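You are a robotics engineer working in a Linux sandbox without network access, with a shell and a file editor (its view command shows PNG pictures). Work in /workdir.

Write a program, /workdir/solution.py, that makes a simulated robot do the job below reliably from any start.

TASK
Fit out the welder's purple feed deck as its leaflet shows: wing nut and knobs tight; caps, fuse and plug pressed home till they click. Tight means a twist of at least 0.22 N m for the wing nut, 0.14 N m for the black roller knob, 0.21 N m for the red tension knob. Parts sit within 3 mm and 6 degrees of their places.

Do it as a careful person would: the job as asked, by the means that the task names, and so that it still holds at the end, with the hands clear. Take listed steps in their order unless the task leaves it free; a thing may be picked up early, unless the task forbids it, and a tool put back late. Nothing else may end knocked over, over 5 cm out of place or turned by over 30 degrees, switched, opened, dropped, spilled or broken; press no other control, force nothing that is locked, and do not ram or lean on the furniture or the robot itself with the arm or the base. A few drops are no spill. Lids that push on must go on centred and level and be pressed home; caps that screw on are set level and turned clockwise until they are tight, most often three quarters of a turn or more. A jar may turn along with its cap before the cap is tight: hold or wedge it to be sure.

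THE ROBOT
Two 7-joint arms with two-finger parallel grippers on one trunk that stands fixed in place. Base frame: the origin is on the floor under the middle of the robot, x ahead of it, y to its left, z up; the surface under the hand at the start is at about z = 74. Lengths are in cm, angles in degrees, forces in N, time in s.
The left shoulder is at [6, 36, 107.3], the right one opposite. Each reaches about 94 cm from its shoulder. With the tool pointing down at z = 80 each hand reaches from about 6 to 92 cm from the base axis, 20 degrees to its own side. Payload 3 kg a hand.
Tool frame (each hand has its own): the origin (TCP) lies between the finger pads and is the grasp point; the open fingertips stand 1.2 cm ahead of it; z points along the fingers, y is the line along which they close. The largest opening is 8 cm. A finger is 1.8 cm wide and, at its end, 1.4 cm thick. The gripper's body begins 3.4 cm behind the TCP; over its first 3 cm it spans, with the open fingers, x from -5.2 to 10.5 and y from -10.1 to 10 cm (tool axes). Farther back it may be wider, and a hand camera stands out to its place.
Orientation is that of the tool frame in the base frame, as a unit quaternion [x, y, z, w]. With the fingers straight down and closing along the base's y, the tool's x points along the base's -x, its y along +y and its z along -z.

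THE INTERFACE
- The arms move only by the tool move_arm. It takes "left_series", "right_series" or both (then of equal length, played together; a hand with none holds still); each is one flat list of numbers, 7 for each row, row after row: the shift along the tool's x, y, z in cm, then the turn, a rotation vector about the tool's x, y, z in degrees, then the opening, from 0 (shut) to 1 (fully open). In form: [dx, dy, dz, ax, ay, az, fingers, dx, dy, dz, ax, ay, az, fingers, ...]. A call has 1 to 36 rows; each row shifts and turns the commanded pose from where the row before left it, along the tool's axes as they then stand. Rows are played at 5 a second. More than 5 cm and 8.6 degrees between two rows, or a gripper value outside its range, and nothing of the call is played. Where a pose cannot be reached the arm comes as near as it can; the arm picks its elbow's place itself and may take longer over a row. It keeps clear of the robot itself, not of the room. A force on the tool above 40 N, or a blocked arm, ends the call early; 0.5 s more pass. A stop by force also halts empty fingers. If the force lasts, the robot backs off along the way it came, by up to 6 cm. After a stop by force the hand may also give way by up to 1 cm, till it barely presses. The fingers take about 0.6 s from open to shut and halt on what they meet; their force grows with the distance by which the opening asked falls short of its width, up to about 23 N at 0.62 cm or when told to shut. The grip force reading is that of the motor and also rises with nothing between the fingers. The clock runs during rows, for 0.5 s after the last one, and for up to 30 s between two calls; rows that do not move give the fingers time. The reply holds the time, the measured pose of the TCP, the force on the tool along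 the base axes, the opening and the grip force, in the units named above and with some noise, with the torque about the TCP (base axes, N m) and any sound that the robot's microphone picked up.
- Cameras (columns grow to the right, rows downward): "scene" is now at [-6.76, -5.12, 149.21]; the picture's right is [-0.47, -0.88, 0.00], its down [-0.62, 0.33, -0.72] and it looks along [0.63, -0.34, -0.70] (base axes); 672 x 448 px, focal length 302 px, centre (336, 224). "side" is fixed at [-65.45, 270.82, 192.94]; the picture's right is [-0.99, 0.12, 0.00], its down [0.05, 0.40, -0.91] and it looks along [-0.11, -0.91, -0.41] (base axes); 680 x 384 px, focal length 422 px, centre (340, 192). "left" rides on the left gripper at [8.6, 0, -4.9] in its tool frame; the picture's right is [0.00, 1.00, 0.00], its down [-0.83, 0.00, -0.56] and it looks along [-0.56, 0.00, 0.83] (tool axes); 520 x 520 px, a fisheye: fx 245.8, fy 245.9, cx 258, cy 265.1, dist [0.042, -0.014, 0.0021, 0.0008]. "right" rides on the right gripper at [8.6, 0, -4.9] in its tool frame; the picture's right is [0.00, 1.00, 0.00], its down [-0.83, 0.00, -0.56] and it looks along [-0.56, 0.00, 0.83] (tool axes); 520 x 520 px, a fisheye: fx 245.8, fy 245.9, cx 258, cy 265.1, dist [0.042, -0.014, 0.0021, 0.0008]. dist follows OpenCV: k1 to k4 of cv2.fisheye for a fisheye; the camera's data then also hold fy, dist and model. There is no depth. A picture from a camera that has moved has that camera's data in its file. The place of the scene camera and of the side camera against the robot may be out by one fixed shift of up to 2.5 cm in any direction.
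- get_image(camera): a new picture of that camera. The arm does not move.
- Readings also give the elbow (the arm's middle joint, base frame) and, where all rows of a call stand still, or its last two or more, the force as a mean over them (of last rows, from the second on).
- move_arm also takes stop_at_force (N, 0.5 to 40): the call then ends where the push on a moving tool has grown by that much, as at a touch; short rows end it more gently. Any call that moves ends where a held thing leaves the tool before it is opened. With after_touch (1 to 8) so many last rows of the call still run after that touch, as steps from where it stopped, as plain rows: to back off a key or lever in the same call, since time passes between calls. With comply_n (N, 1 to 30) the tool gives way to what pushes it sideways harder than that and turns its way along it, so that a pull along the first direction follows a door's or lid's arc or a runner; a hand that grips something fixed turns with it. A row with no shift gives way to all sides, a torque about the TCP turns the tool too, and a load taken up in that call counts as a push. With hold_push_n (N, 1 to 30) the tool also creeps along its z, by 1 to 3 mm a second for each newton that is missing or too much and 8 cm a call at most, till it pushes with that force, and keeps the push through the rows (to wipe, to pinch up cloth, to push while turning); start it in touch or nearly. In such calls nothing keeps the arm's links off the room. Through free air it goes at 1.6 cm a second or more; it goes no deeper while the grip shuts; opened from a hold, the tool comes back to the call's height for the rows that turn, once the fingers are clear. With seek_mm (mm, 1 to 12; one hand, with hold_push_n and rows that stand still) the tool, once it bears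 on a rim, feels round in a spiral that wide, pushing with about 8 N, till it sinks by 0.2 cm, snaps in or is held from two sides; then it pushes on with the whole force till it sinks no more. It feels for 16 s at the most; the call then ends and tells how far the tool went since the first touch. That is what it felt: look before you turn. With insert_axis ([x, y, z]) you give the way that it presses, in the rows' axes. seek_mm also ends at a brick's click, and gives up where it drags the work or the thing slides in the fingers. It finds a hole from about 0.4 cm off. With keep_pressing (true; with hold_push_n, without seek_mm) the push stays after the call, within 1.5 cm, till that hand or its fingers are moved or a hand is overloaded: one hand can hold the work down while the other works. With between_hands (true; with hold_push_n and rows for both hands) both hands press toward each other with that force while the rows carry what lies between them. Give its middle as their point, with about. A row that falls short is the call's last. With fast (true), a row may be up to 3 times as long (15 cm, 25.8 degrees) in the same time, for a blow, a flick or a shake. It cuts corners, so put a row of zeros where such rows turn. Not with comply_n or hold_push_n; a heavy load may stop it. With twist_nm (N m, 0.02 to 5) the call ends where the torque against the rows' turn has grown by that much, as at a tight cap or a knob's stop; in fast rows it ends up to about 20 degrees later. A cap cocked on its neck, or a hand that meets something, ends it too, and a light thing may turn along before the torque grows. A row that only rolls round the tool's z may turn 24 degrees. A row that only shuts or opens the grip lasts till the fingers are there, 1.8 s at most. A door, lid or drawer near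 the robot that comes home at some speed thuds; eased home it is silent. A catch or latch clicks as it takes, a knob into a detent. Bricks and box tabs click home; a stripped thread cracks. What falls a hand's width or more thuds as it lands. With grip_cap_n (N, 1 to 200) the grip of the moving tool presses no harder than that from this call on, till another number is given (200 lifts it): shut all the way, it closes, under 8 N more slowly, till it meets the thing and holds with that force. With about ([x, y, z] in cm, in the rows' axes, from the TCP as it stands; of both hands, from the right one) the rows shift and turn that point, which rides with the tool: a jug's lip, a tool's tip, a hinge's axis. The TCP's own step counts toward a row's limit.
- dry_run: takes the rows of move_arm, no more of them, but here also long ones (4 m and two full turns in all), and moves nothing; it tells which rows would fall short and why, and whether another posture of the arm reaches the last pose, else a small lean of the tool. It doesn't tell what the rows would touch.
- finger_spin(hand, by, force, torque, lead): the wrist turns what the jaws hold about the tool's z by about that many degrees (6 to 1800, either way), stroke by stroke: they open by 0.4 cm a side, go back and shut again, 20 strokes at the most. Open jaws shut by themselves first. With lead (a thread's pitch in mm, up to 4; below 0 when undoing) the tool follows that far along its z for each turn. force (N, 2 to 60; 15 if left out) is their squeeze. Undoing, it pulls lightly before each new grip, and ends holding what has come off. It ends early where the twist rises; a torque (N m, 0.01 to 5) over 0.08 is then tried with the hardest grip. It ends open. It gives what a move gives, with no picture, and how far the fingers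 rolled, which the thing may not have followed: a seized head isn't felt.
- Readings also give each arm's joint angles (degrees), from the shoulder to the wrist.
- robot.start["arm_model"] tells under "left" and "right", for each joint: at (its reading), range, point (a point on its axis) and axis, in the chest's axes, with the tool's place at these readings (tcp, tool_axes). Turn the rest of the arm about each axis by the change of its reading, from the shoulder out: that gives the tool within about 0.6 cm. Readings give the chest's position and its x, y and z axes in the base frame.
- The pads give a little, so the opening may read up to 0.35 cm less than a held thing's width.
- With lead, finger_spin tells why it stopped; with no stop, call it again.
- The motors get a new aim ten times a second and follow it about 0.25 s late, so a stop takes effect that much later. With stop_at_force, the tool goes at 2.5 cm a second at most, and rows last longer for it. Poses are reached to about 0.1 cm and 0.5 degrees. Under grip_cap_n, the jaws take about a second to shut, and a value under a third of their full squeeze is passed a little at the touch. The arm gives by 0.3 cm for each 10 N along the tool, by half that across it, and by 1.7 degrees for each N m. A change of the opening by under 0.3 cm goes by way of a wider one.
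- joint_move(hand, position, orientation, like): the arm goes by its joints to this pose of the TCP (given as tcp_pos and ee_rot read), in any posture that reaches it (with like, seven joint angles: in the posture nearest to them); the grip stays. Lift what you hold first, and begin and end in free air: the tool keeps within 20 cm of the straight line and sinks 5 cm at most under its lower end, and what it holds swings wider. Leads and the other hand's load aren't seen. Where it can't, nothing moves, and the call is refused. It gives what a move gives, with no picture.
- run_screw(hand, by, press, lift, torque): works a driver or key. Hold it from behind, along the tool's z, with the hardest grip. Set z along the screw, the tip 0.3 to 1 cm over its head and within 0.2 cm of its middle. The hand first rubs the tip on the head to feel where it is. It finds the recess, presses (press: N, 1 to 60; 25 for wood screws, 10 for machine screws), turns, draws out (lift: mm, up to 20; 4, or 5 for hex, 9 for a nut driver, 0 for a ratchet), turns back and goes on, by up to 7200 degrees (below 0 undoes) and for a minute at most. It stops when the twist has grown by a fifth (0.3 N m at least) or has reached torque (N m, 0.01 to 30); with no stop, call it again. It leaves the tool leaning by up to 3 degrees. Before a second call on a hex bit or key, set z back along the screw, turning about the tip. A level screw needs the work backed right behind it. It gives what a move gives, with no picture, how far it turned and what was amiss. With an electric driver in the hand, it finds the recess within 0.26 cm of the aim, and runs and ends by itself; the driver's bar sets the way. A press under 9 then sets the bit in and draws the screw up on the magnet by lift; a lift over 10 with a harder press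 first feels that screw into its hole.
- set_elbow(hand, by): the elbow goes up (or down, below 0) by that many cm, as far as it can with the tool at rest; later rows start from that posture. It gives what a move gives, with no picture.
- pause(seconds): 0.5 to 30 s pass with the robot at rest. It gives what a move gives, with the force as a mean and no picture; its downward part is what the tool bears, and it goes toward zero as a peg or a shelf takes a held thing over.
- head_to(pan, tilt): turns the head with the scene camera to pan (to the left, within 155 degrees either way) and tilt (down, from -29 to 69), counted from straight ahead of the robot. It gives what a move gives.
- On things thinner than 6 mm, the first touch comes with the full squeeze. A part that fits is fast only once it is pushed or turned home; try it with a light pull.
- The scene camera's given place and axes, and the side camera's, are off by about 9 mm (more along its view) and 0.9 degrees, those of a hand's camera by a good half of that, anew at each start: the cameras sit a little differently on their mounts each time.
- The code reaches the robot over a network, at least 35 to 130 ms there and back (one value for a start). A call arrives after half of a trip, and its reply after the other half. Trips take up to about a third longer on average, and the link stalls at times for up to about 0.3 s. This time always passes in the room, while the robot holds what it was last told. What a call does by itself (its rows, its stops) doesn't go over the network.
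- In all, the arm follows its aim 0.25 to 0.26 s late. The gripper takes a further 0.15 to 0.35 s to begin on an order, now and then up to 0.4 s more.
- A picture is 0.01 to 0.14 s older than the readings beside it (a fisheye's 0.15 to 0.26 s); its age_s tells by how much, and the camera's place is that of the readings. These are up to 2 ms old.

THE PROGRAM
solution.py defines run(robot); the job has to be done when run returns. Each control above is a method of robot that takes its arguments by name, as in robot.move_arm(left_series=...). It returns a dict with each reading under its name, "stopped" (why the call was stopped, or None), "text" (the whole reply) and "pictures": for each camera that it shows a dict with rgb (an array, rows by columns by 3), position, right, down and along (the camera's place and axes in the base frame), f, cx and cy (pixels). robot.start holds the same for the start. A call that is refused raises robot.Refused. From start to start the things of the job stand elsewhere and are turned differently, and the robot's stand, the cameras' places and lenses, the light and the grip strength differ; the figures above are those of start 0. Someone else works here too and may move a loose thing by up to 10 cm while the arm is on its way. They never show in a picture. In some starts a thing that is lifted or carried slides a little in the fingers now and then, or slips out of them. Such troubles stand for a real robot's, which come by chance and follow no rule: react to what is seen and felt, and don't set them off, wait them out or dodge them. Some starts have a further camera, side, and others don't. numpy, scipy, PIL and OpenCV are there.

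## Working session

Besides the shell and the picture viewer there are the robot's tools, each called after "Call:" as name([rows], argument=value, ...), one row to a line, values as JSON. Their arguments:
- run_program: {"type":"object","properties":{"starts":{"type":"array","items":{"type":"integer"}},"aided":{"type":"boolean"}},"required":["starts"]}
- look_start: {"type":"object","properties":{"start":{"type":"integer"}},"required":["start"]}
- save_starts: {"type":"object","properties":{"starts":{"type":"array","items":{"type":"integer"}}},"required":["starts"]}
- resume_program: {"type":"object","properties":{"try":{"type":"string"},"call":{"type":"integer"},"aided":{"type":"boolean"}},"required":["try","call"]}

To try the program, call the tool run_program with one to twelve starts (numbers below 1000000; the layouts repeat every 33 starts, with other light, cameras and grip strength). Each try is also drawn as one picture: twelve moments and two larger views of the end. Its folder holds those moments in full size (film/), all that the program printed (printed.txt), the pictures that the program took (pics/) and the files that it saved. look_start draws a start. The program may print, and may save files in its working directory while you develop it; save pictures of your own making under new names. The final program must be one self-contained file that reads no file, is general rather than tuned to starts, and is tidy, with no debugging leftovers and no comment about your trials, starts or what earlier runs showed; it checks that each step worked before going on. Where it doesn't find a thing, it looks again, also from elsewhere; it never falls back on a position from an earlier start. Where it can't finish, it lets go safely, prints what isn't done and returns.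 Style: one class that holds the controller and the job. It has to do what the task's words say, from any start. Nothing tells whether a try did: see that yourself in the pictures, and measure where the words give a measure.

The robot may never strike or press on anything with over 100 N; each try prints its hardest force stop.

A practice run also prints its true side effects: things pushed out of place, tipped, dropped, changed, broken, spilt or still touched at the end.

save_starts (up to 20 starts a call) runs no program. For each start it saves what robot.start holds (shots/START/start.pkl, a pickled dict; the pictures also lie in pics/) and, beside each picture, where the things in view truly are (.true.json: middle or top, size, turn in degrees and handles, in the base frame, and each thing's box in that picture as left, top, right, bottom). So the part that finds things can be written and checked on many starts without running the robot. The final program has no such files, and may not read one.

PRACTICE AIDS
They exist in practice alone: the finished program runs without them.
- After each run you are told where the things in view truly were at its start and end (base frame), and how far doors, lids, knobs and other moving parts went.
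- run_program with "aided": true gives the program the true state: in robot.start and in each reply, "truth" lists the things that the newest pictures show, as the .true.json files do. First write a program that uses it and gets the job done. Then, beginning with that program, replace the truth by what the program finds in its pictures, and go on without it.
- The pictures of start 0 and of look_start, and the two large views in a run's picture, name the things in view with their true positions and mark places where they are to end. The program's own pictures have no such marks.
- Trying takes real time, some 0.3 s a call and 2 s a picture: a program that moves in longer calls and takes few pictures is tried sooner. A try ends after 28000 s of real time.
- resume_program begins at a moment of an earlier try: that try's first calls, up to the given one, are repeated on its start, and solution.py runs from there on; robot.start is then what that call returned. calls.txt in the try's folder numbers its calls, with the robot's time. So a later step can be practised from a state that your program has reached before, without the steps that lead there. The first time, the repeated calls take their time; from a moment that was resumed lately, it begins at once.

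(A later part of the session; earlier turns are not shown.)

```bash
cd /workdir; cat src/60_handling.py src/65_fitting.py
```

```text
    # ---- Choosing how to hold a part ----

    def load(self, hand):
        """Points, in the tool's frame, of what the hand holds."""
        if self.held[hand] is None:
            return None
        points = carry(self.held[hand]["seat"], PARTS[self.held[hand]["name"]]["corners"])
        return np.c_[points, np.full(len(points), 0.05)]

    def in_reach(self, hand, pose):
        return next(self.postures(hand, pose), None) is not None

    def grasp_options(self, name, ranges):
        """Ways to take the part where it stands, the plainest first. With a skew or roll the fingers turn it as they shut."""
        spec, pose = PARTS[name], self.things[name]["pose"]
        step, leans, asides, skews, rolls = ranges
        floor, options = self.things[name]["low"][2] + 0.08, {}
        for (rank, hold), spin in itertools.product(enumerate(spec["grips"]), np.arange(0, 360, spec["period"] or step)):
            frame = pose @ turn(z=spin) @ hold["frame"]
            slope = np.degrees(np.arcsin(np.clip(frame[2, 1], -1, 1)))
            if abs(slope) > 25 or name == "spool" and frame[2, 0] < 0.85:
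                continue
            middle, deep = frame[:3, 3], frame[2, 3] - 0.7
            levelled = turn_at(middle, *slope * unit(np.cross(UP, frame[:3, 1]))) @ pose
            for tips, flip, lean, aside, skew, roll in itertools.product(
                    {deep, max(deep, floor)}, (-90, 90), leans, asides, skews if hold["length"] else (0,), rolls):
                yaw, (slant, askew, aslope) = yaw_of(frame @ turn(z=90)) + flip, np.radians(np.abs([lean, skew, roll]))
                height = tips + FINGERTIP * np.cos(slant) + 0.9 * np.sin(slant) - middle[2]
                within = tool_pose((aside, 0, height), 0, lean)
                tool = shift(*middle) @ turn(z=yaw + skew) @ turn(x=roll) @ within
                span = hold["width"] * np.cos(askew) + hold["length"] * np.sin(askew) + 2.0 * np.sin(aslope + np.radians(abs(slope)))
                options.setdefault((*np.round(tool[:3].ravel(), 2), rank), {
                    "name": name, "tool": shift(z=bool(roll) * max(0.0, floor - tips + (span / 2 + 1.7) * np.sin(aslope))) @ tool,
                    "seat": inverse(shift(*middle) @ turn(z=yaw) @ within) @ levelled, "width": hold["width"], "span": span,
                    "away": UP, "lean": lean, "turns": bool(skew or roll or abs(slope) > 5), "plain": not (lean or aside or skew or roll or rank),
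                    "cost": abs(lean) + 3 * (lean > 0) + 14 * abs(aside) + 2 * abs(skew) + 3 * abs(roll) + 2 * abs(slope) + abs(wrap(yaw)) / 30
                    + 25 * min(rank, 3) * (spec["period"] != 90) + 15 * (tips > deep + 0.2) + 40 * (1 - frame[2, 0]) * (name == "spool")})
        return sorted(options.values(), key=lambda option: option["cost"])

    def core_grasps(self):
        """Ways to pinch the spool where it lies flat: aslant under its upper flange, on the wire short of its middle."""
        pose = self.things["spool"]["pose"]
        frame = pose @ shift(*PARTS["spool"]["middle"]) @ turn(x=180 * (pose[2, 2] < 0))
        options = []
        for lean, yaw in itertools.product((-50, -45), range(0, 360, 10)):
            tool = frame @ turn(z=yaw) @ facing((1.5, 0, 0.3), (0.9, 0, FINGERTIP), 0, lean)
            options.append({"name": "spool", "tool": tool, "seat": inverse(tool) @ pose, "width": 7.8, "span": FULL_OPENING - 0.3,
                            "away": -tool[:3, 2], "lean": lean, "turns": True,
                            "cost": 50 * abs(tool[2, 1]) + abs(lean + 50) + abs(wrap(split_turn(tool)[1])) / 30})
        return options

    def can_take(self, hand, grasp):
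        """Whether the hand gets round the part and away with it; notes the opening that it needs."""
        tool, part_itself = grasp["tool"], (grasp["name"],)
        if self.held[hand] or too_far(self.chain[hand], tool) or self.has_failed(tool):
            return False
        way = [shift(*distance * grasp["away"]) @ tool for distance in (0, 1, 2.5, HOVER)]
        for spare, need in ((1.2, 0.4), (0.6, 0.15)):
            grasp["opening"], grasp["tight"] = min(grasp["span"] + spare, FULL_OPENING), need < 0.4
            if all(self.hand_slack(shift(z=need) @ pose, grasp["opening"], part_itself) >= need and
                   self.hand_slack(pose, grasp["opening"]) >= 0 for pose in way):
                return self.hand_slack(tool, grasp["span"] + 0.3, part_itself if grasp["turns"] else ()) >= 0 \
                    and self.in_reach(hand, tool) and self.in_reach(hand, way[-1])
        return False

    def seatings(self, hand, grasp, need=0.06):
        """Yields ways to bring the held part to its place, the lowest and roomiest first: its pose on the deck,
        the tool's pose, and how far above that the fingers have to let go."""
        spec, screwed = PARTS[grasp["name"]], PARTS[grasp["name"]]["fixing"] == "screw"
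        level = grasp["name"] == "spool"
        opening, backs = (FULL_OPENING, (0, WITHDRAWAL / 2, WITHDRAWAL)) if level else (grasp["width"] + 0.5, (0,))
        found = []
        for yaw, over in itertools.product(range(0, 360, 15 if screwed else spec["period"] or 15),
                                           (np.eye(4), shift(z=spec["height"]) @ turn(y=180))[:1 + spec["two_sided"]]):
            place = spec["seat"] @ turn(z=yaw) @ over
            tool = self.on_deck() @ place @ inverse(grasp["seat"])
            if tool[2, 2] > (0.1 if level else -0.99 if screwed else -0.4) or too_far(self.chain[hand], tool):
                continue
            short, room = spec["travel"] + 0.4, 0.0
            for lower in np.r_[np.arange(spec["travel"] + 0.2, 0.05, -0.25), 0.0]:
                slack = min(self.hand_slack(shift(z=lower) @ tool @ shift(z=-back), opening, (grasp["name"],)) for back in backs)
                if slack < need + 0.2 * level:
                    break
                short, room = lower, slack
            if short <= (0 if screwed else spec["travel"] - 0.5):
                found.append({"place": place, "tool": tool, "short": short, "cost": 4 * short - 3 * min(room, 0.6)
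                              + abs(wrap(split_turn(tool)[1] - 10 - screwed * STROKE / 2)) / 60})
        for seating in sorted(found, key=lambda seating: seating["cost"]):
            if self.in_reach(hand, shift(z=seating["short"]) @ seating["tool"]):
                yield seating

    def righting(self, grasp):
        """The tool's pose over the origin that sets the held part down as upright as the table allows,
        and the tilt that is left."""
        spec, points = PARTS[grasp["name"]], hand_points(grasp["width"] + 0.7)
        best = None, 180.0
        for lean in sorted(grasp["lean"] + np.arange(-120, 121, 2.5), key=abs):
            tool = tool_pose((0, 0, 0), 0, lean)
            pose = tool @ grasp["seat"]
            if abs(lean) < 65 and off_upright(spec, pose) < best[1] - 1:
                tool = shift(*-pose[:2, 3], -carry(pose, spec["corners"])[:, 2].min()) @ tool
                if (carry(tool, points[:, :3])[:, 2] > points[:, 3] - 0.01).all():
                    best = tool, off_upright(spec, pose)
        return best

    def direct_grasp(self, name):
        """The best grasp from which the part goes straight onto the deck; None if there is none."""
        spec, best, tried = PARTS[name], None, {}
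        for grasp, hand in itertools.product(self.grasp_options(name, GRASP_RANGES[0]), HANDS):
            cost = grasp["cost"] + 40 * (hand == "left") * (name != "spool")
            key = hand, *np.round(grasp["seat"][:3, 0 if spec["period"] else 2:], 1).ravel()
            if best and cost > best["cost"] or len(tried) > (15 if best else 70) or tried.get(key, True) is None \
                    or spec["fixing"] == "screw" and not grasp["plain"] or not self.can_take(hand, grasp):
                continue
            if key not in tried:
                tried[key] = next((seating["short"] for seating in self.seatings(hand, grasp)), None)
            if tried[key] is not None:
                cost += 8 * grasp["tight"] + 10 * min(tried[key], 1.0) + tried[key]
                if best is None or cost < best["cost"]:
                    best = dict(grasp, hand=hand, cost=cost)
        return best

    def any_grasp(self, name):
        """A grasp that gets the part away from where it is, and rights it as far as may be; or None."""
        tilt = off_upright(PARTS[name], self.things[name]["pose"])
        for ranges in GRASP_RANGES:
            options = self.core_grasps() if name == "spool" and tilt > 45 else self.grasp_options(name, ranges)
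            if tilt > 10:
                options.sort(key=lambda grasp: grasp["cost"] + 3 * self.righting(grasp)[1])
            for grasp, hand in itertools.product(options, HANDS):
                if self.can_take(hand, grasp):
                    return dict(grasp, hand=hand)
        return None

    # ---- Taking and setting down ----

    def held_pose(self, hand):
        return self.pose(hand) @ self.held[hand]["seat"]

    def refit(self, name, views, spread=0.4):
        """Corrects the place of a resting part by pictures of it. Returns the share of its edges that match."""
        spec, pose = PARTS[name], self.things[name]["pose"]
        middle = carry(pose, spec["middle"])
        turns = 8 * bool(spec["period"] or 10 < tilt_of(pose) < 170)
        pose, share = fit_edges(spec["solids"], pose, views, [spread, spread, 0, 0, 0, turns], (8, 5, 3, 2, 1.5),
                                self.covers(middle, but=(name,)), axes=shift(*middle))
        self.note("refit", name, (inverse(self.on_deck()) @ pose)[:3, 3], "moved", gap(pose, self.things[name]["pose"])[0], "yaw", yaw_of(pose), "share", share, "miss", self.true_miss(name, pose))  #dev
        self.add_thing(name, spec["solids"], pose)
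        return share

    def take(self, grasp):
        """Picks a part up, after a close look at it."""
        hand, name, away = grasp["hand"], grasp["name"], grasp["away"]
        expected = self.things[name]["pose"]
        lift = LIFT + max(0.0, PARTS[name]["travel"] - self.above_seat(name))
        self.note("TAKE", name, hand, "lean", grasp["lean"], "yaw", split_turn(grasp["tool"])[1], "opening", grasp["opening"], "turns", grasp["turns"])  #dev
        self.set_fingers(hand, grasp["opening"])
        if not self.go(hand, shift(*HOVER * away) @ grasp["tool"], [grasp["tool"]]):
            self.spurned.append(grasp["tool"])
            raise Trouble(f"the {hand} hand finds no way to the {name}")
        if self.refit(name, [self.look(hand)]) < 0.45:
            self.lose(name)
            raise Trouble(f"the {name} is not where it was")
        tool = self.things[name]["pose"] @ inverse(expected) @ grasp["tool"]
        if self.hand_slack(tool, grasp["opening"]) < -0.1:
            raise Trouble(f"the {name} has to be taken in another way")
        self.settle(hand, shift(*HOVER * away) @ tool, within=0.08)
        touched = self.move_by(hand, -HOVER * away, step=0.25, stop_at_force=4)
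        short = (self.pose(hand) - tool)[:3, 3] @ away
        if short > 0.35:
            self.tell(hand, "blocked")  #dev
            self.spurned.append(grasp["tool"])
            self.lose(name)
            raise Trouble(f"the fingers met something on their way round the {name}")
        self.settle(hand, shift(*(short + 0.05) * bool(touched) * away) @ tool, within=0.06)
        missed = (inverse(self.pose(hand)) @ tool)[:3, 3] * [1, 0, 1]
        self.set_fingers(hand, 0.0)
        self.tell(hand, "shut", missed)  #dev
        rest = self.things[name]["pose"]
        self.lose(name)
        if self.width(hand) < 0.3 or abs(self.width(hand) + 0.1 - grasp["width"]) > (1.5 if grasp["turns"] else 0.3):
            self.set_fingers(hand, grasp["opening"])
            raise Trouble(f"the fingers did not close on the {name}")
        seat = shift(*missed) @ grasp["seat"]
        self.held[hand] = held = dict(grasp, seat=seat, seen=seat, rest=rest, width=self.width(hand) + 0.1)
        held["seen"] = self.seen_in_hand(hand, self.look(hand), [0.3 if grasp["turns"] else 0.05, 0.05, 0.05, 0, 0, 0])[0]
        if gap(held["seen"], seat)[0] > 0.12:
            held["seat"] = held["seen"]
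        self.move_by(hand, lift * UP)
        if name == "spool" and off_upright(PARTS[name], rest) > 45:
            self.move_by(hand, 6 * UP)
            self.spy(hand, name)  #dev
            self.go(hand, self.aim[hand] @ turn(y=-90))
            self.spy(hand, name)  #dev

    def seen_in_hand(self, hand, view, spread, slid=0.0):
        """The held part's pose in the tool's frame that fits the picture, and the share of its edges that match.
        The spread counts along level axes, y being the line of the fingers; for a hand on its side, along its own."""
        held, axes = self.held[hand], view["tool"]
        if abs(axes[2, 1]) < 0.7:
            axes = shift(*axes[:3, 3]) @ turn(z=np.degrees(np.arctan2(-axes[0, 1], axes[1, 1])))
        pose, share = fit_edges(PARTS[held["name"]]["solids"], view["tool"] @ shift(z=slid) @ held["seen"], [view], spread,
                                (10, 6, 4, 3, 2, 1.5), axes=axes)
        seen = inverse(view["tool"]) @ pose
        self.note("hold", held["name"], "moved", seen[:3, 3] - held["seen"][:3, 3], rotation_vector(seen @ inverse(held["seen"])), "share", share, "true-held", self.true_miss(held["name"], view["tool"] @ held["seat"]), level=spread[0] == 0.4)  #dev
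        return seen if share > 0.35 else held["seen"], share

    def check_hold(self, hand, view):
        """Notes how the part has slid in the fingers since it was last seen there."""
        held = self.held[hand]
        name = held["name"]
        seen, share = self.seen_in_hand(hand, view, [0.3, 0.1, 0.3, 1, 0, 1] if name == "spool" else [0.01, 0.01, 0.4, 0.2, 0.7, 0])
        if share < 0.45:
            far, merit = max((self.seen_in_hand(hand, view, [0.4, 0.05, 0.4, 0.5, 2, 1], slid)
                              for slid in np.arange(0, 0.7 + 0.4 * PARTS[name]["radius"], 0.6)), key=lambda fit: fit[1])
            if merit > share + 0.25 and gap(far, held["seen"])[0] > 0.75:
                self.note("FAR SLIDE", far[:3, 3] - held["seen"][:3, 3], merit, self.true_miss(name, view["tool"] @ far))  #dev
                seen = far
        slid, turned = gap(seen, held["seen"])
        if slid > 0.07 or turned > 2 or name in ("spool", "pressure arm"):
            held["seat"], held["seen"] = seen if name == "spool" else seen @ inverse(held["seen"]) @ held["seat"], seen

    def let_go(self, hand, pose):
        """Opens the fingers, notes the part as resting at the pose, and takes the hand away from it."""
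        name, level = self.held[hand]["name"], abs(self.aim[hand][2, 2]) < 0.3
        self.held[hand] = None
        self.add_thing(name, PARTS[name]["solids"], pose)
        for _ in range(2):
            self.set_fingers(hand, FULL_OPENING if level else self.width(hand) + 0.6)
            if self.width(hand) < self.opening[hand] + 0.2:
                break
        if level:
            for pose in way_poses(self.aim[hand], self.aim[hand] @ shift(z=-WITHDRAWAL), step=0.3):
                self.play(hand, [pose], rest=2)
        self.move_by(hand, (HOVER + 2 * level) * UP, step=0.7)

    def lose(self, name):
        self.last_seen[name] = carry(self.things.pop(name)["pose"], PARTS[name]["middle"])

    def openness(self, spot, but=None):
        """How far a spot on the table is from the nearest thing, or from the table's edge."""
        return min((inverse(self.on_deck()) @ [*spot, 1])[0] - TABLE_FRONT,
                   *(clearance(thing["solids"], thing["pose"], spot[None] + 0.4 * UP)[0]
                     for name, thing in self.things.items() if name not in ("table", but)))

    def set_down(self, hand):
        """Puts the held part on a roomy spot in front of the deck, as upright as it will go.
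        A spool that stood goes back there, as does a part for which there is no spot."""
        held = self.held[hand]
        name, (tool, tilt) = held["name"], self.righting(held)
        self.note("SET DOWN", name, "tilt", tilt)  #dev
        spec, here = PARTS[name], self.pose(hand)[:3, 3]

        def cost(spot):
            reach = np.hypot(*(spot - self.chain["right"]["points"][0])[:2])
            return 0.05 * np.linalg.norm(spot - here) + 0.25 * abs(reach - 55) - min(self.openness(spot), 9.0 + spec["radius"])

        spots = [self.on_deck(x, y)[:3, 3] for x in range(-28, -12, 3) for y in range(-18, 34, 3)]
        goals = [shift(*spot) @ turn(z=yaw) @ tool for spot in sorted(spots, key=cost)[:30]
                 for yaw in (0, 45, -45, 90, -90, 135, -135, 180) if name != "spool" or off_upright(spec, held["rest"]) > 45]
        roomy = (goal for goal in goals if self.hand_slack(goal, held["width"] + 1, ("table",), self.load(hand)) > 0.8)
        for goal in itertools.chain(roomy, [held["rest"] @ inverse(held["seat"])]):
            if self.go(hand, shift(z=HOVER) @ goal, [goal]):
                break
        else:
            raise Trouble(f"there is no spot to set the {name} down")
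        floor = carry(goal @ held["seat"], spec["corners"])[:, 2].min()
        self.check_hold(hand, self.look(hand))
        self.move_by(hand, (floor + 0.6 - carry(self.held_pose(hand), spec["corners"])[:, 2].min()) * UP, step=0.5)
        self.feel(hand, -1.2 * UP, force=3)
        pose = self.held_pose(hand)
        self.let_go(hand, pose)
        self.lose(name)
        if abs(pose[2, 2]) < 0.5 and not spec["two_sided"]:
            self.laid[name] = pose[:3, 2]

    def drag(self, name):
        """Draws a part out into the open, with the shut fingertips on its top. Returns whether there was a way."""
        spec, pose = PARTS[name], self.things[name]["pose"]
        corners, middle = carry(pose, spec["corners"]), carry(pose, spec["middle"])
        body = np.c_[corners + 0.1 * UP, np.zeros(len(corners))]
        foot, top = (np.r_[middle[:2], height] for height in (corners[:, 2].min(), corners[:, 2].max()))
        least = min(0.0, self.slack(body, [name])) - 0.1
        ways = [np.r_[offset, 0] for length in (2.5, 5.0) for offset in circle(length)]
        for way in sorted(ways, key=lambda way: -self.openness(foot + way, name))[:24]:
            shares = np.linspace(0, 1, 9)
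            if any(self.slack(placed(shift(*share * way), body), [name]) < least for share in shares):
                continue
            for lean, yaw, hand in itertools.product((0, 15, -15, 30, -30, 42, -45), range(-180, 180, 30), HANDS):
                tool = facing(top, (0.9 * np.sign(lean), 0, FINGERTIP), yaw, lean)
                path = [shift(*share * way - 0.1 * UP) @ tool for share in shares]
                if self.has_failed(tool) or any(self.hand_slack(step, 0, [name]) < 0.1 for step in path) \
                        or not self.in_reach(hand, tool):
                    continue
                self.set_fingers(hand, 0.0)
                if self.go(hand, shift(z=2.0) @ tool, path):
                    self.note("DRAG", name, hand, way, lean, yaw)  #dev
                    self.settle(hand, shift(z=0.6) @ tool, within=0.1)
                    self.lose(name)
                    self.spurned.append(tool)
                    if self.feel(hand, (foot[2] - top[2] - 0.4) * UP, force=4):
                        self.move_by(hand, way, step=0.4, stop_at_force=12)
                        self.last_seen[name] = middle + way
                    self.tell(hand, "dragged")  #dev
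                    self.move_by(hand, HOVER * UP)
                    return True
        return False
```

```bash
cd /workdir; cat src/70_mounting.py src/80_job.py; cat exp/dev.py exp/flat.py exp/quiet.py exp/r6.py exp/drop.py
```

```text
    # ---- Putting a part on the deck ----

    def track_deck(self, hand, view):
        """Follows the deck, which stands loose, if the picture has it a little off. Returns whether it shows the deck."""
        deck = self.on_deck()
        covers = self.covers(deck[:3, 3], but=("deck",), reach=18)
        covers.append((PARTS[self.held[hand]["name"]]["solids"], view["tool"] @ self.held[hand]["seen"]))
        pose, share = fit_edges(DECK, deck, [view], [0.3, 0.3, 0, 0, 0, 1], (8, 5, 3, 2, 1.5), covers)
        self.note("deck seen off", (pose - deck)[:2, 3], yaw_of(pose) - yaw_of(deck), share)  #dev
        if share > 0.5 and gap(pose, deck)[0] + 0.15 * gap(pose, deck)[1] > 0.1:
            self.move_deck(pose)
        return share > 0.35

    def move_deck(self, pose):
        moved = pose @ inverse(self.on_deck())
        for name in ("deck", *self.mounted):
            self.add_thing(name, self.things[name]["solids"], moved @ self.things[name]["pose"])

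    def approach(self, hand):
        """Takes the held part over its place and has a look at both. Returns the way in which it is to be seated."""
        held = self.held[hand]
        name, spec = held["name"], PARTS[held["name"]]
        for again in (False, True):
            for seating in (seating for need in (0.06, -0.06) for seating in itertools.islice(self.seatings(hand, held, need), 8)):
                tool = seating["tool"]
                stroke = [tool @ turn(z=angle) for angle in range(0, STROKE + 1, 15) if spec["fixing"] == "screw"]
                if self.go(hand, shift(z=spec["travel"] + 1.5 + 1.5 * (name == "spool")) @ tool,
                           [shift(z=seating["short"]) @ tool, *stroke]):
                    break
            else:
                raise Trouble(f"the {hand} hand finds no way to the place of the {name}")
            self.note("seating", seating["short"], split_turn(seating["tool"])[1])  #dev
            view = self.look(hand)
            self.check_hold(hand, view)
            if self.track_deck(hand, view) or again:
                return seating
            view = self.look_at(hand, self.on_deck(0, 0, 13.5)[:3, 3], 24, steep=70)
            deck = view and spot_deck(view)
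            if deck is not None and gap(deck, self.on_deck())[0] > 0.4:
                self.move_deck(deck)

    def insert(self, hand):
        """Brings the held part onto its post or into its socket. Returns the pose that it has when it is home."""
        held = self.held[hand]
        name, spec = held["name"], PARTS[held["name"]]
        seating, screwed = self.approach(hand), spec["fixing"] == "screw"
        seeks = seating["short"] <= 1 and not screwed
        if seeks and spec["period"]:
            tries = [(0, 0, steps * min(4.5, 9 / spec["radius"])) for steps in (1, -1, 2, -2)]
        else:
            tries = [(x, y, 0) for x, y in (circle(0.35)[::6] if seeks else (*circle(0.13)[::4], *circle(0.26)[1::2]))]

        def tool_at(height, x=0.0, y=0.0, yaw=0.0):
            return shift(x, y, height) @ self.on_deck() @ seating["place"] @ turn(z=yaw) @ inverse(held["seat"])

        def height():
            return self.pose(hand)[2, 3] - tool_at(0)[2, 3]

        def goes_on():
            bottom = seating["short"] - 0.1 if seating["short"] else -0.5
            touched = self.feel(hand, (bottom - height()) * UP, force=4 if screwed else 7)
            self.tell(hand, "down", touched, "height", height(), "of", spec["travel"])  #dev
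            if not touched or height() < spec["travel"] + (0.3 if screwed else -0.25):
                return True
            if not seeks:
                return False
            self.play(hand, [], rest=5, hold_push_n=2, seek_mm=2.5, insert_axis=(-self.aim[hand][2, :3]).tolist())
            self.tell(hand, "SEEK", "height", height())  #dev
            return height() < spec["travel"] - 0.25

        entry = spec["travel"] + 0.35
        for number, offset in enumerate([(), (), *tries]):
            if number in (1, 8):
                self.move_by(hand, 1.2 * UP)
                view, entry = self.look(hand), spec["travel"] + 0.35
                self.check_hold(hand, view)
                self.track_deck(hand, view)
            self.slide(hand, tool_at(max(entry, height()), *offset), step=0.5)
            if height() < entry + 0.2 or not self.move_by(hand, (entry - height()) * UP, step=0.25, stop_at_force=7):
                self.settle(hand, tool_at(entry, *offset), within=0.03)
                self.tell(hand, "over", offset, (inverse(self.on_deck() @ seating["place"]) @ self.held_pose(hand))[:3, 3])  #dev
                if goes_on():
                    if seeks and height() < seating["short"] - 0.2:
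                        self.move_by(hand, (seating["short"] - height()) * UP)
                    return self.on_deck() @ seating["place"]
            entry = max(entry, height() + 0.3)
            self.move_by(hand, (entry - height()) * UP)
        raise Trouble(f"the {name} does not go onto its place")

    def roll(self, hand, angle, step=15.0, rest=0, **options):
        """Turns the hand about its fingers, clockwise seen from above."""
        count = int(abs(angle) / step - 1e-3) + 1
        return self.play(hand, [self.aim[hand] @ turn(z=angle * (row + 1) / count) for row in range(count)], rest, **options)

    def catch_thread(self, hand):
        """Gives the held nut or knob its first half turn, and tries with a light pull whether the thread has it."""
        start = self.pose(hand)
        for x, y in ((0, 0), *circle(0.1)[::6], (0, 0)):
            self.roll(hand, STROKE, step=12, hold_push_n=4)
            self.tell(hand, "first stroke")  #dev
            low = self.pose(hand)[2, 3]
            self.move_by(hand, 0.55 * UP, step=0.15, rest=2)
            self.tell(hand, "pull")  #dev
            if self.pose(hand)[2, 3] < low + 0.17:
                self.move_by(hand, -0.4 * UP)
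                return
            self.roll(hand, -STROKE, step=20)
            self.settle(hand, shift(x, y, 0.35) @ start, within=0.03)
            self.feel(hand, -0.9 * UP, force=4)
        self.move_by(hand, UP)
        raise Trouble(f"the thread does not take the {self.held[hand]['name']}")

    def screw(self, hand, target):
        """Runs the held nut or knob down its thread by half turns, tightens it and lets go."""
        held = self.held[hand]
        name, spec = held["name"], PARTS[held["name"]]
        yaw, opening = split_turn(self.pose(hand))[1], max(held["width"] + 0.7, spec["clear"])
        seated = tool_pose((*target[:2, 3], (target @ inverse(held["seat"]))[2, 3]), yaw)

        def turned():
            return wrap(yaw - split_turn(self.aim[hand])[1] - STROKE / 2) + STROKE / 2

        self.catch_thread(hand)
        self.held[hand] = None
        self.add_thing(name, spec["solids"], target)
        twist, firm, tight = 0.0, [], False
        for stroke in range(1, 20):
            self.set_fingers(hand, opening)
            self.aim[hand] = self.pose(hand)
            self.roll(hand, -turned(), step=23)
            self.settle(hand, shift(z=max(0.0, spec["travel"] - stroke * spec["pitch"] * STROKE / 360)) @ seated, within=0.07)
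            self.set_fingers(hand, 0.0)
            if self.width(hand) < 0.5 * held["width"]:
                self.lose(name)
                raise Trouble(f"the {name} has come off its thread")
            for _ in range(STROKE // 4):
                if tight or turned() > STROKE - 2:
                    break
                if twist > 0.07 or self.roll(hand, STROKE - turned(), twist_nm=0.12):
                    self.roll(hand, 4, rest=2)
                    twist = self.state[hand + "_ft_torque"][2]
                    self.tell(hand, "  twist", turned())  #dev
                    self.spy(hand, name)  #dev
                    if firm or twist > 1.25 * spec["torque"]:
                        firm.append(twist)
                    tight = twist > 1.7 * spec["torque"] or len(firm) > 12 and sorted(firm)[-3] > 1.25 * spec["torque"]
            self.tell(hand, "stroke", stroke)  #dev
            if tight:
                break
        self.set_fingers(hand, opening)
        self.move_by(hand, HOVER * UP, step=0.7)
        if not tight:
            raise Failure(f"the {name} does not get tight")

    def press(self, hand, name):
        """Presses a part that sits on its place home with the shut fingertips."""
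        spec = PARTS[name]
        top = carry(self.things[name]["pose"], [0, 0, spec["height"] + FINGERTIP])
        above = spec["travel"] + 0.3
        tools = [tool_pose(top, split_turn(self.aim[hand])[1] + yaw) for yaw in (0, 90, -90, 45, -45, 135, -135, 180)]
        self.set_fingers(hand, 0.0)
        if not any(self.hand_slack(tool, 0, (name,)) > 0.15 and self.go(hand, shift(z=above + 1) @ tool, [tool]) for tool in tools):
            raise Trouble(f"the {hand} hand finds no way to press the {name}")
        self.settle(hand, shift(*top + above * UP - self.aim[hand][:3, 3]) @ self.aim[hand], within=0.1)
        for force in (20, 30):
            self.feel(hand, (top[2] - self.pose(hand)[2, 3] - 0.04 * force - 0.3) * UP, force)
            proud = self.pose(hand)[2, 3] - top[2]
            self.tell(hand, "press", proud, self.heard)  #dev
            if self.heard and proud < 0.25:
                break
        self.move_by(hand, HOVER * UP)
        if abs(proud) > (0.25 if self.heard else 0.1):
            self.lose(name)
            raise Trouble(f"the {name} does not click home")

    def inspect(self, hand, name):
        """Checks by sight that a part sits on its seat, from more sides if one picture leaves a doubt."""
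        spec, seat, views = PARTS[name], self.things[name]["pose"], [self.look(hand)]
        height, merit = self.height_on_post(name, seat, views)
        if height > 0.25 or merit < 0.45:
            self.note("DOUBT", name, height, merit)  #dev
            views += self.look_round(carry(seat, [0, 0, spec["height"]]), 13 + spec["radius"], 2)
            height, merit = self.height_on_post(name, seat, views)
        self.note("DONE", name, height, merit, self.true_miss(name, seat))  #dev
        if spec["fixing"] != "loose":
            if height > 0.35 and merit > LIKELY:
                raise Failure(f"the {name} is fast but sits too high")
        elif merit < 0.35:
            self.lose(name)
            raise Trouble(f"the {name} is not on its seat")
        elif height > 0.25:
            self.add_thing(name, spec["solids"], shift(z=height) @ seat)
            raise Trouble(f"the {name} has not gone down onto its seat")

    # ---- The job ----

    def in_the_way(self, name):
        """A grasp for one of the loose parts that keep the hands from this one; None if it is not they that do."""
        middle = carry(self.things[name]["pose"], PARTS[name]["middle"])[None]
        away = {other: clearance(self.things[other]["solids"], self.things[other]["pose"], middle)[0]
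                for other in PARTS if other in self.things and other not in (name, "spool", *self.mounted)}
        near = {other: self.things.pop(other) for other in sorted(away, key=away.get) if away[other] < 5 + PARTS[name]["radius"]}
        helps = near and self.any_grasp(name)
        self.things.update(near)
        return next(filter(None, map(self.any_grasp, near)), None) if helps else None

    def fetch(self, name):
        """Gets the part into a hand from which it can go onto the deck, if need be by first moving it,
        or what stands in its way, elsewhere. Returns that hand; None if the part is found on its seat."""
        for _ in range(8):
            if name not in self.things:
                self.search(name)
            if self.above_seat(name) < 0.25 and PARTS[name]["fixing"] != "screw":
                return None
            grasp = self.direct_grasp(name)
            if grasp is not None:
                self.take(grasp)
                return grasp["hand"]
            grasp = self.any_grasp(name) or self.in_the_way(name)
            if grasp is not None:
                self.take(grasp)
                self.set_down(grasp["hand"])
                self.search(grasp["name"])
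            elif not self.drag(name):
                self.lose(name)
                self.spurned.clear()
                raise Trouble(f"no hand gets round the {name}")
        raise Trouble(f"the {name} cannot be brought upright")

    def fit(self, name):
        spec = PARTS[name]
        hand = self.fetch(name)
        self.heard.clear()
        if hand is None:
            hand = "right"
        elif spec["fixing"] == "screw":
            self.screw(hand, self.insert(hand))
        else:
            self.let_go(hand, self.insert(hand))
        if spec["fixing"] == "click":
            self.press(hand, name)
        self.inspect(hand, name)
        self.mounted.append(name)

    def free_hands(self):
        """Takes the hands up and away from things, and empties them."""
        for hand in HANDS:
            for _ in range(3):
                if self.room(hand, self.aim[hand]) < 1.5:
                    self.move_by(hand, 2 * UP, stop_at_force=10)
            if self.held[hand] is not None:
                self.set_down(hand)

    def persist(self, step, *arguments, attempts=8):
        """Does a step, and after a trouble begins it anew."""
        self.bumps = 0
        for attempt in range(attempts):
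            try:
                if attempt:
                    self.free_hands()
                return step(*arguments)
            except (Trouble, self.robot.Refused) as trouble:
                self.note("TROUBLE", trouble)  #dev
                print(f"Trying again: {trouble}.")
        raise Failure("the troubles do not end")

    def withdraw(self):
        self.free_hands()
        for hand in HANDS:
            self.park(hand)

    def run(self):
        try:
            if "deck" not in self.things:  #dev
                self.find_parts(self.persist(self.survey, attempts=3))  #dedent
                self.checkpoint("surveyed")  #dev
            for name in PARTS:
                if name in self.mounted:  #dev
                    continue  #dev
                self.persist(self.fit, name)
                self.checkpoint(name)  #dev
        except Failure as failure:
            self.note("FAILURE", failure)  #dev
            print(f"Giving up: {failure}.")
        try:
            self.persist(self.withdraw, attempts=3)
        except Failure:
            print("The hands could not be taken to their rest.")
        left = [name for name in PARTS if name not in self.mounted]
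        print("Not done: " + ", ".join(left) + "." if left else "All parts are fitted.")

    def note(self, *words, view=None, hand=None, level=0):
        if level: return
        import pickle
        if not hasattr(self, "logfile"):
            self.logfile = open("log.txt", "w"); self.shots = []
            np.set_printoptions(precision=2, suppress=True, linewidth=200)
        if view is not None:
            held = self.held[hand] and dict(self.held[hand])
            self.shots.append(dict(hand=hand, tool=view["tool"], nominal=shift(*-self.offset[hand])@view["nominal"], opening=self.width(hand), time=self.state["time"], held=held,
                                   things={n: t["pose"] for n, t in self.things.items()}, truth=getattr(self.robot, "truth", None) and dict(self.robot.truth)))
            words = ("picture", len(self.shots) - 1, hand, view["tool"][:3, 3], "yaw", split_turn(view["tool"])[1], "tip", np.linalg.norm(split_turn(view["tool"])[0]))
            pickle.dump(dict(shots=self.shots, mount=self.mount, offset=self.offset, balance=self.balance, things={n: t["pose"] for n, t in self.things.items()}), open("log.pkl", "wb"))
        self.logfile.write(f"[{getattr(self.robot, 'count', 0)}] {self.state['time']:.1f} " + " ".join(f"{w:.2f}" if isinstance(w, (float, np.floating)) else str(w) for w in words) + "\n"); self.logfile.flush()

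    def checkpoint(self, tag):
        import pickle
        keep = {k: v for k, v in self.__dict__.items() if k not in ("robot", "state", "logfile", "shots")}
        pickle.dump((self.robot.count, keep, self.state, self.robot.truth), open(f"ck_{tag}.pkl".replace(" ", "_"), "wb"))
        self.note("CHECKPOINT", tag)

    @classmethod
    def resumed(cls, robot, path):
        import pickle
        self = cls.__new__(cls)
        self.robot = Spy(robot)
        self.robot.count, keep, self.state, self.robot.truth = pickle.load(open(path, "rb"))
        self.last_seen = {}; self.laid = {}; self.mounted = []; self.spurned = []; self.heard = []; self.bumps = 0
        self.__dict__.update(keep)
        for t in self.things.values():
            for p in t["solids"]: p["middle"] = p["corners"].mean(0); p["size"] = np.linalg.norm(p["corners"] - p["middle"], axis=1).max() + .2
        return self

    def tell(self, hand, *words):
        s = self.state
        self.note(*words, "| at", (inverse(self.on_deck()) @ self.pose(hand))[:3, 3], "yaw", split_turn(self.pose(hand))[1], "F", self.force(hand), "T", np.array(s[hand + "_ft_torque"]), "w", float(self.width(hand)),
                  float(s[hand + "_finger_force"]), s.get("stopped"), s.get("sound", ""))

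    def true(self, name):
        t = self.robot.truth.get({v: k for k, v in NAMES.items()}[name])
        return t and (carry(inverse(self.on_deck()), [*t["centre"][:2], t["foot_top_z"][0]]), t["yaw"], t["tilt"])

    def true_miss(self, name, pose):
        t = self.robot.truth.get({v: k for k, v in NAMES.items()}[name])
        return t and (np.array(t["centre"]) - carry(pose, PARTS[name]["middle"]), t["tilt"])


NAMES={'brake washer':'brake washer','blue wire spool':'spool','spool washer':'spool washer','spool collar':'collar','drive roller':'drive roller','inlet guide':'inlet guide','outlet guide':'outlet guide','pressure arm':'pressure arm','idler bearing':'idler bearing','wing nut':'wing nut','black roller knob':'black knob','yellow bearing cap':'yellow cap','green pivot cap':'green cap','red tension knob':'red knob','orange fuse':'fuse','polarity plug':'plug'}


def true_pose(t):
    n=NAMES[t['name']]; p=shift(*t['centre'][:2],t['foot_top_z'][0])@turn(z=t['yaw'])
    if n=='spool' and t['tilt']>45: p=shift(*t['centre'])@turn(y=-90)@shift(z=-2.2)
    if n=='pressure arm': p=p@shift(y=.55)
    return p


class Spy:
    def __init__(self, robot):
        self.inner, self.count, self.truth, self.Refused, self.start = robot, 0, {}, robot.Refused, robot.start
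        self.keep(robot.start); self.file = open("replies.txt", "w")

    def keep(self, reply):
        for t in reply.get("truth") or []:
            self.truth[t["name"]] = t

    def __getattr__(self, name):
        def call(**arguments):
            self.count += 1
            reply = getattr(self.inner, name)(**arguments)
            self.keep(reply)
            extra = [l for l in reply["text"].split("\n") if not l.startswith(("left_", "right_", "chest", "head", "time"))]
            hand = arguments.get("hand") or ("left" if "left_series" in arguments else "right")
            extra = [f"J{np.round(reply.get(hand + '_joint angles', [])).astype(int).tolist()}"] + [l for l in extra if "allow a turn" not in l]
            self.file.write(f"[{self.count}] {name} { {k: (len(v) // 7 if 'series' in k else v) for k, v in arguments.items() if k not in ('like', 'orientation', 'position')} } {' '.join(extra)[:400] if name != 'get_image' else ''}\n"); self.file.flush()
            return reply
        return call

    def spy(self, hand, name):
        if name == "spool":
            self.look(hand); self.tell(hand, "SPY", self.true(name), self.true_miss(name, self.held_pose(hand)))

    def run(self):
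        if "deck" not in self.things:
            self.find_parts(self.persist(self.survey, attempts=3)); self.checkpoint("surveyed")
            self.persist(self.fit, "brake washer"); self.mounted = ["brake washer"]
            hand = self.fetch("spool"); rng = np.random.default_rng(int(abs(self.on_deck()[0, 3]) * 1000))
            s = next(self.seatings(hand, self.held[hand]))
            for _ in range(30):
                x, y = rng.uniform(-24, 8), rng.uniform(-3, 34)
                g = shift(x - SPINDLE[0], y - SPINDLE[1], 0) @ s["tool"]
                if np.hypot(x - SPINDLE[0], y - SPINDLE[1]) > 6 and any(self.room(hand, shift(z=up) @ g) > 1 and self.go(hand, shift(z=up) @ g) for up in (3, 5, 7.5)): break
            self.last_seen["spool"] = carry(self.held_pose(hand), PARTS["spool"]["middle"]); self.held[hand] = None
            self.set_fingers(hand, 8); self.play(hand, [], rest=5)
            for pose in way_poses(self.aim[hand], self.aim[hand] @ shift(z=-WITHDRAWAL), step=0.3): self.play(hand, [pose], rest=2)
            self.play(hand, [], rest=5)
            self.tell(hand, "TESTDROP spool", x, y); self.checkpoint("flat")
        try: self.persist(self.fit, "spool", attempts=4)
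        except Failure as failure: self.note("FAILURE", failure, self.true("spool")); print("FAILED", failure)

    def spy(self, hand, name):
        pass


def run(robot):
    FeedDeckFitter(Spy(robot)).run()

    take0 = take
    def take(self, grasp):
        self.take0(grasp)
        hand, name = grasp["hand"], grasp["name"]
        if not hasattr(self, "rng"):
            self.rng = np.random.default_rng(int(abs(self.on_deck()[0, 3]) * 1000)); self.dropped = set()
        if name in self.dropped: return
        self.dropped.add(name)
        mode = self.rng.choice(["none", "plain", "tilt", "way"], p=[.45, .2, .15, .2])
        if mode == "none" or name == "spool" and mode == "tilt": return
        if mode == "tilt":
            a = self.rng.uniform(0, 6.28); p = self.aim[hand][:3, 3]
            g = shift(*p + UP) @ turn(25 * np.cos(a), 25 * np.sin(a)) @ shift(*-p) @ self.aim[hand]
            if self.room(hand, g) > 1: self.go(hand, g)
        if mode == "way":
            s = next(self.seatings(hand, self.held[hand]), None)
            if s:
                top = shift(z=PARTS[name]["travel"] + 1.5) @ s["tool"]; share = self.rng.uniform(.15, .9)
                for up in (0, 2, 4, 6, 9, 12):
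                    g = shift(z=up) @ blend(self.aim[hand], top, share)
                    if self.room(hand, g) > 1.2 and self.go(hand, g): break
        self.last_seen[name] = carry(self.held_pose(hand), PARTS[name]["middle"]); self.held[hand] = None
        self.set_fingers(hand, self.width(hand) + 1.0); self.play(hand, [], rest=4)
        self.tell(hand, "TESTDROP", name, mode)
        raise Trouble("test drop")

    def run(self):
        needs = {"spool": "brake washer", "spool washer": "spool", "collar": "spool washer", "wing nut": "collar", "black knob": "drive roller", "idler bearing": "pressure arm",
                 "green cap": "pressure arm", "yellow cap": "idler bearing", "red knob": "pressure arm"}
        if "deck" not in self.things:
            self.find_parts(self.persist(self.survey, attempts=3)); self.checkpoint("surveyed")
        for name in PARTS:
            if name in self.mounted or name in needs and needs[name] not in self.mounted: continue
            try:
                self.persist(self.fit, name, attempts=5); self.checkpoint(name)
            except Failure as failure:
                self.note("FAILURE", name, failure, self.true(name)); print("FAILED", name, failure)
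                try: self.free_hands()
                except Trouble: return
        self.persist(self.withdraw, attempts=3)
```

```bash
cd /workdir; cat t59.py; cat t55.py; grep -n "" runs/033_start18/log.txt | tail -22 | cut -c1-230; sed -n 38,75p runs/033_start18/replies.txt | cut -c1-260
```

```text
from fake import *
L=pickle.load(open('runs/033_start18/log.pkl','rb')); S_=L['shots']
class R: Refused=Refused; start=pickle.load(open('shots/18/start.pkl','rb'))
j=S.FeedDeckFitter(R); j.robot=Fake(j); j.note=lambda *a,**k:None; j.tell=j.note
j.add_thing("table", [solid(rectangle(110, 300), -5, 0, drawn="")], shift(75, 0, TABLE)); j.add_thing('deck',DECK,S_[14]['things']['deck'])
j.add_thing("unseen", [solid(rectangle(110, 300), 0, 10.6, drawn="")], shift(75, 0, TABLE))
h='left'; print(j.chain[h]['range'].T)
for s in S_[13:15]: print(j.go(h,s['tool']),j.joints(h).round())
tool=j.on_deck()@tool_pose((0,6,19),90,0); inward=unit((j.chain[h]["points"][0] - tool[:3, 3]) * [1, 1, 0])
for back in range(0,21,4):
    g=shift(*(back * inward + 0.4 * back * UP)) @ tool; p=next(j.plans(h,g,()),None)
    if p:
        print(back,g[:3,3],len(p[0]),p[1],len(p[2]),[q.round() for q in j.postures(h,g)])
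        for q,P in list(zip(j.trace(h,p[1][-1],p[2][1:]),p[2]))[::5]: print(q.round(),P[:3,3],round(split_turn(P)[1]))
        break
from fake import *
rng=np.random.default_rng(int(sys.argv[2])); j=faked(f'runs/{sys.argv[1]}/ck_surveyed.pkl'); fails=0; N=0; t0=time.time(); miss=0
for k in range(int(sys.argv[3])):
    p=j.on_deck(rng.uniform(-33,30),rng.choice([rng.uniform(-38,36),rng.uniform(-38,-25)]),1)[:3,3]
    if j.slack(np.r_[p,0][None],['table'])<0: p[2]+=4
    if j.slack(np.r_[p,0][None],['table'])<0: continue
    saved=(dict(j.state),dict(j.aim),set(j.parked),dict(j.resting)); N+=1
    try:
        V=j.look_round(p,rng.choice([14,20]),3); miss+=len(V)<3
        for h in HANDS: j.park(h)
    except Trouble as e:
        h='right' if 'right' in str(e) else 'left'; fails+=1
        print((inverse(j.on_deck())@[*p,1])[:3],e,j.joints(h),j.aim[h][:3,3],*split_turn(j.aim[h]),'slack %.1f room %.1f'%(j.arm_slack(h,j.joints(h),j.aim[h]),j.room(h,j.aim[h])))
        if fails<3:
          goal=tool_pose(PARKING[h][0])
          for before,after in j.ways(h,j.aim[h],goal):
            P=[p for a,b in zip(before+after,(before+after)[1:]) for p in way_poses(a,b)]
            T=j.trace(h,j.joints(h),P,0); B=j.trace(h,next(j.postures(h,goal)),P[::-1],0)
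            print('   ',len(P),len(T),T[-1],len(B),B[-1],'room %.1f'%min(j.room(h,p) for p in P))
        j.state,j.aim,j.parked,j.resting=saved; j.robot.st=j.state
print('N',N,'fails',fails,'fewer views',miss,'%.0fs'%(time.time()-t0),'leaps',j.robot.jm//100)
60:[114] 210.1 picture 32 right [ 59.71 -30.4   92.87] yaw 0.23 tip 20.04
61:[114] 210.1 mount right [-0.06 -0.3   0.19 -0.38  0.3   0.28] [ 59.67 -30.48  74.  ] 0.09 0.80
62:[117] 215.5 picture 33 right [ 58.62 -36.23  87.84] yaw -90.00 tip 0.16
63:[117] 215.5 mount right [-0.56 -0.29  0.19 -0.38  0.3   0.28] [ 59.67 -30.99  74.  ] 0.07 0.82
64:[120] 220.6 picture 34 right [ 58.66 -36.91  87.88] yaw -0.11 tip 0.26
65:[120] 220.6 mount right [-0.54 -0.31  0.2  -0.39  0.28  0.21] [ 59.68 -30.98  73.99] 0.15 0.85
66:[123] 226.2 picture 35 right [ 58.56 -36.83  87.98] yaw 90.16 tip 0.16
67:[123] 226.2 mount right [-0.54 -0.31  0.21 -0.37  0.3   0.23] [ 59.68 -30.98  73.99] 0.12 0.84
68:[126] 231.9 picture 36 right [ 58.63 -36.82  87.9 ] yaw -179.89 tip 0.16
69:[126] 231.9 mount right [-0.54 -0.31  0.21 -0.38  0.31  0.25] [ 59.67 -30.97  73.99] 0.13 0.83
70:[129] 240.2 picture 37 right [ 46.33 -31.    90.92] yaw 0.00 tip 11.94
71:[132] 244.0 picture 38 right [ 46.21 -51.98  90.78] yaw 29.94 tip 11.92
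72:[135] 247.8 picture 39 right [ 68.6  -54.02  90.91] yaw 29.94 tip 11.97
73:[138] 253.5 picture 40 right [ 78.95 -51.13  90.85] yaw 119.91 tip 12.03
74:[141] 259.3 picture 41 right [ 78.75 -39.9   92.16] yaw -0.11 tip 0.11
75:[144] 262.3 picture 42 right [ 78.7  -23.79  92.22] yaw -0.11 tip 0.11
76:[144] 262.3 mount left [ 0.39 -0.2  -1.33  0.33  0.88 -0.38] [ 59.68 -30.95  74.  ] 0.13 0.90
77:[148] 271.2 picture 43 left [ 57.01 -21.99  94.41] yaw -89.84 tip 0.32
78:[148] 271.2 mount left [ 0.29 -0.28 -1.32  0.21  0.78 -0.47] [ 59.82 -30.96  74.  ] 0.13 0.86
79:[152] 276.9 picture 44 left [ 57.03 -22.02  94.62] yaw 0.11 tip 0.23
80:[152] 276.9 mount left [ 0.32 -0.25 -1.31  0.24  0.69 -0.47] [ 59.81 -30.97  74.  ] 0.13 0.86
81:[156] 294.8 TROUBLE the left arm was stopped on its way (it fell short)
[38] move_arm {'right_series': 1} right joints allow a turn about the tool's z of: [110.0, -240.0]
[39] get_image {'camera': 'right'} 
[40] move_arm {'right_series': 14} right joints allow a turn about the tool's z of: [180.0, -270.0]
[41] move_arm {'left_series': 19} left joints allow a turn about the tool's z of: [180.0, -160.0]
[42] move_arm {'left_series': 1} left joints allow a turn about the tool's z of: [180.0, -160.0]
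[43] get_image {'camera': 'left'} 
[44] joint_move {'hand': 'left'} 
[45] move_arm {'left_series': 14} left joints allow a turn about the tool's z of: [270.0, -70.0]
[46] move_arm {'left_series': 1} left joints allow a turn about the tool's z of: [270.0, -70.0]
[47] get_image {'camera': 'left'} 
[48] move_arm {'left_series': 7} left joints allow a turn about the tool's z of: [250.0, -70.0]
[49] joint_move {'hand': 'left'} 
[50] move_arm {'left_series': 36} left joints allow a turn about the tool's z of: [50.0, -310.0]
[51] move_arm {'left_series': 12} left hand out of reach, approached as far as the arm can: row 9 (row 9: joint 1 at its end (1 is at the shoulder); short by 3.7 cm and 0.0 degrees) left joints allow a turn about the tool's z of: [20.0, -300.0]
[52] move_arm {'right_series': 1} right joints allow a turn about the tool's z of: [180.0, -270.0]
[53] get_image {'camera': 'right'} 
[54] move_arm {'left_series': 1} left joints allow a turn about the tool's z of: [20.0, -300.0]
[55] get_image {'camera': 'left'} 
[56] move_arm {'left_series': 12} left joints allow a turn about the tool's z of: [80.0, -290.0]
[57] joint_move {'hand': 'left'} 
[58] move_arm {'left_series': 36} left joints allow a turn about the tool's z of: [250.0, -190.0]
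[59] move_arm {'right_series': 9} right joints allow a turn about the tool's z of: [100.0, -260.0]
[60] move_arm {'right_series': 1} right joints allow a turn about the tool's z of: [100.0, -260.0]
[61] get_image {'camera': 'right'} 
[62] move_arm {'right_series': 16} right joints allow a turn about the tool's z of: [30.0, -340.0]
[63] move_arm {'right_series': 1} right joints allow a turn about the tool's z of: [30.0, -340.0]
[64] get_image {'camera': 'right'} 
[65] move_arm {'right_series': 13} right joints allow a turn about the tool's z of: [120.0, -250.0]
[66] move_arm {'right_series': 1} right joints allow a turn about the tool's z of: [120.0, -250.0]
[67] get_image {'camera': 'right'} 
[68] move_arm {'right_series': 13} right joints allow a turn about the tool's z of: [210.0, -160.0]
[69] move_arm {'right_series': 1} right joints allow a turn about the tool's z of: [210.0, -160.0]
[70] get_image {'camera': 'right'} 
[71] move_arm {'right_series': 13} right joints allow a turn about the tool's z of: [300.0, -70.0]
[72] move_arm {'right_series': 1} right joints allow a turn about the tool's z of: [300.0, -70.0]
[73] get_image {'camera': 'right'} 
[74] move_arm {'right_series': 27} right joints allow a turn about the tool's z of: [150.0, -210.0]
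[75] move_arm {'right_series': 1} right joints allow a turn about the tool's z of: [150.0, -210.0]
```

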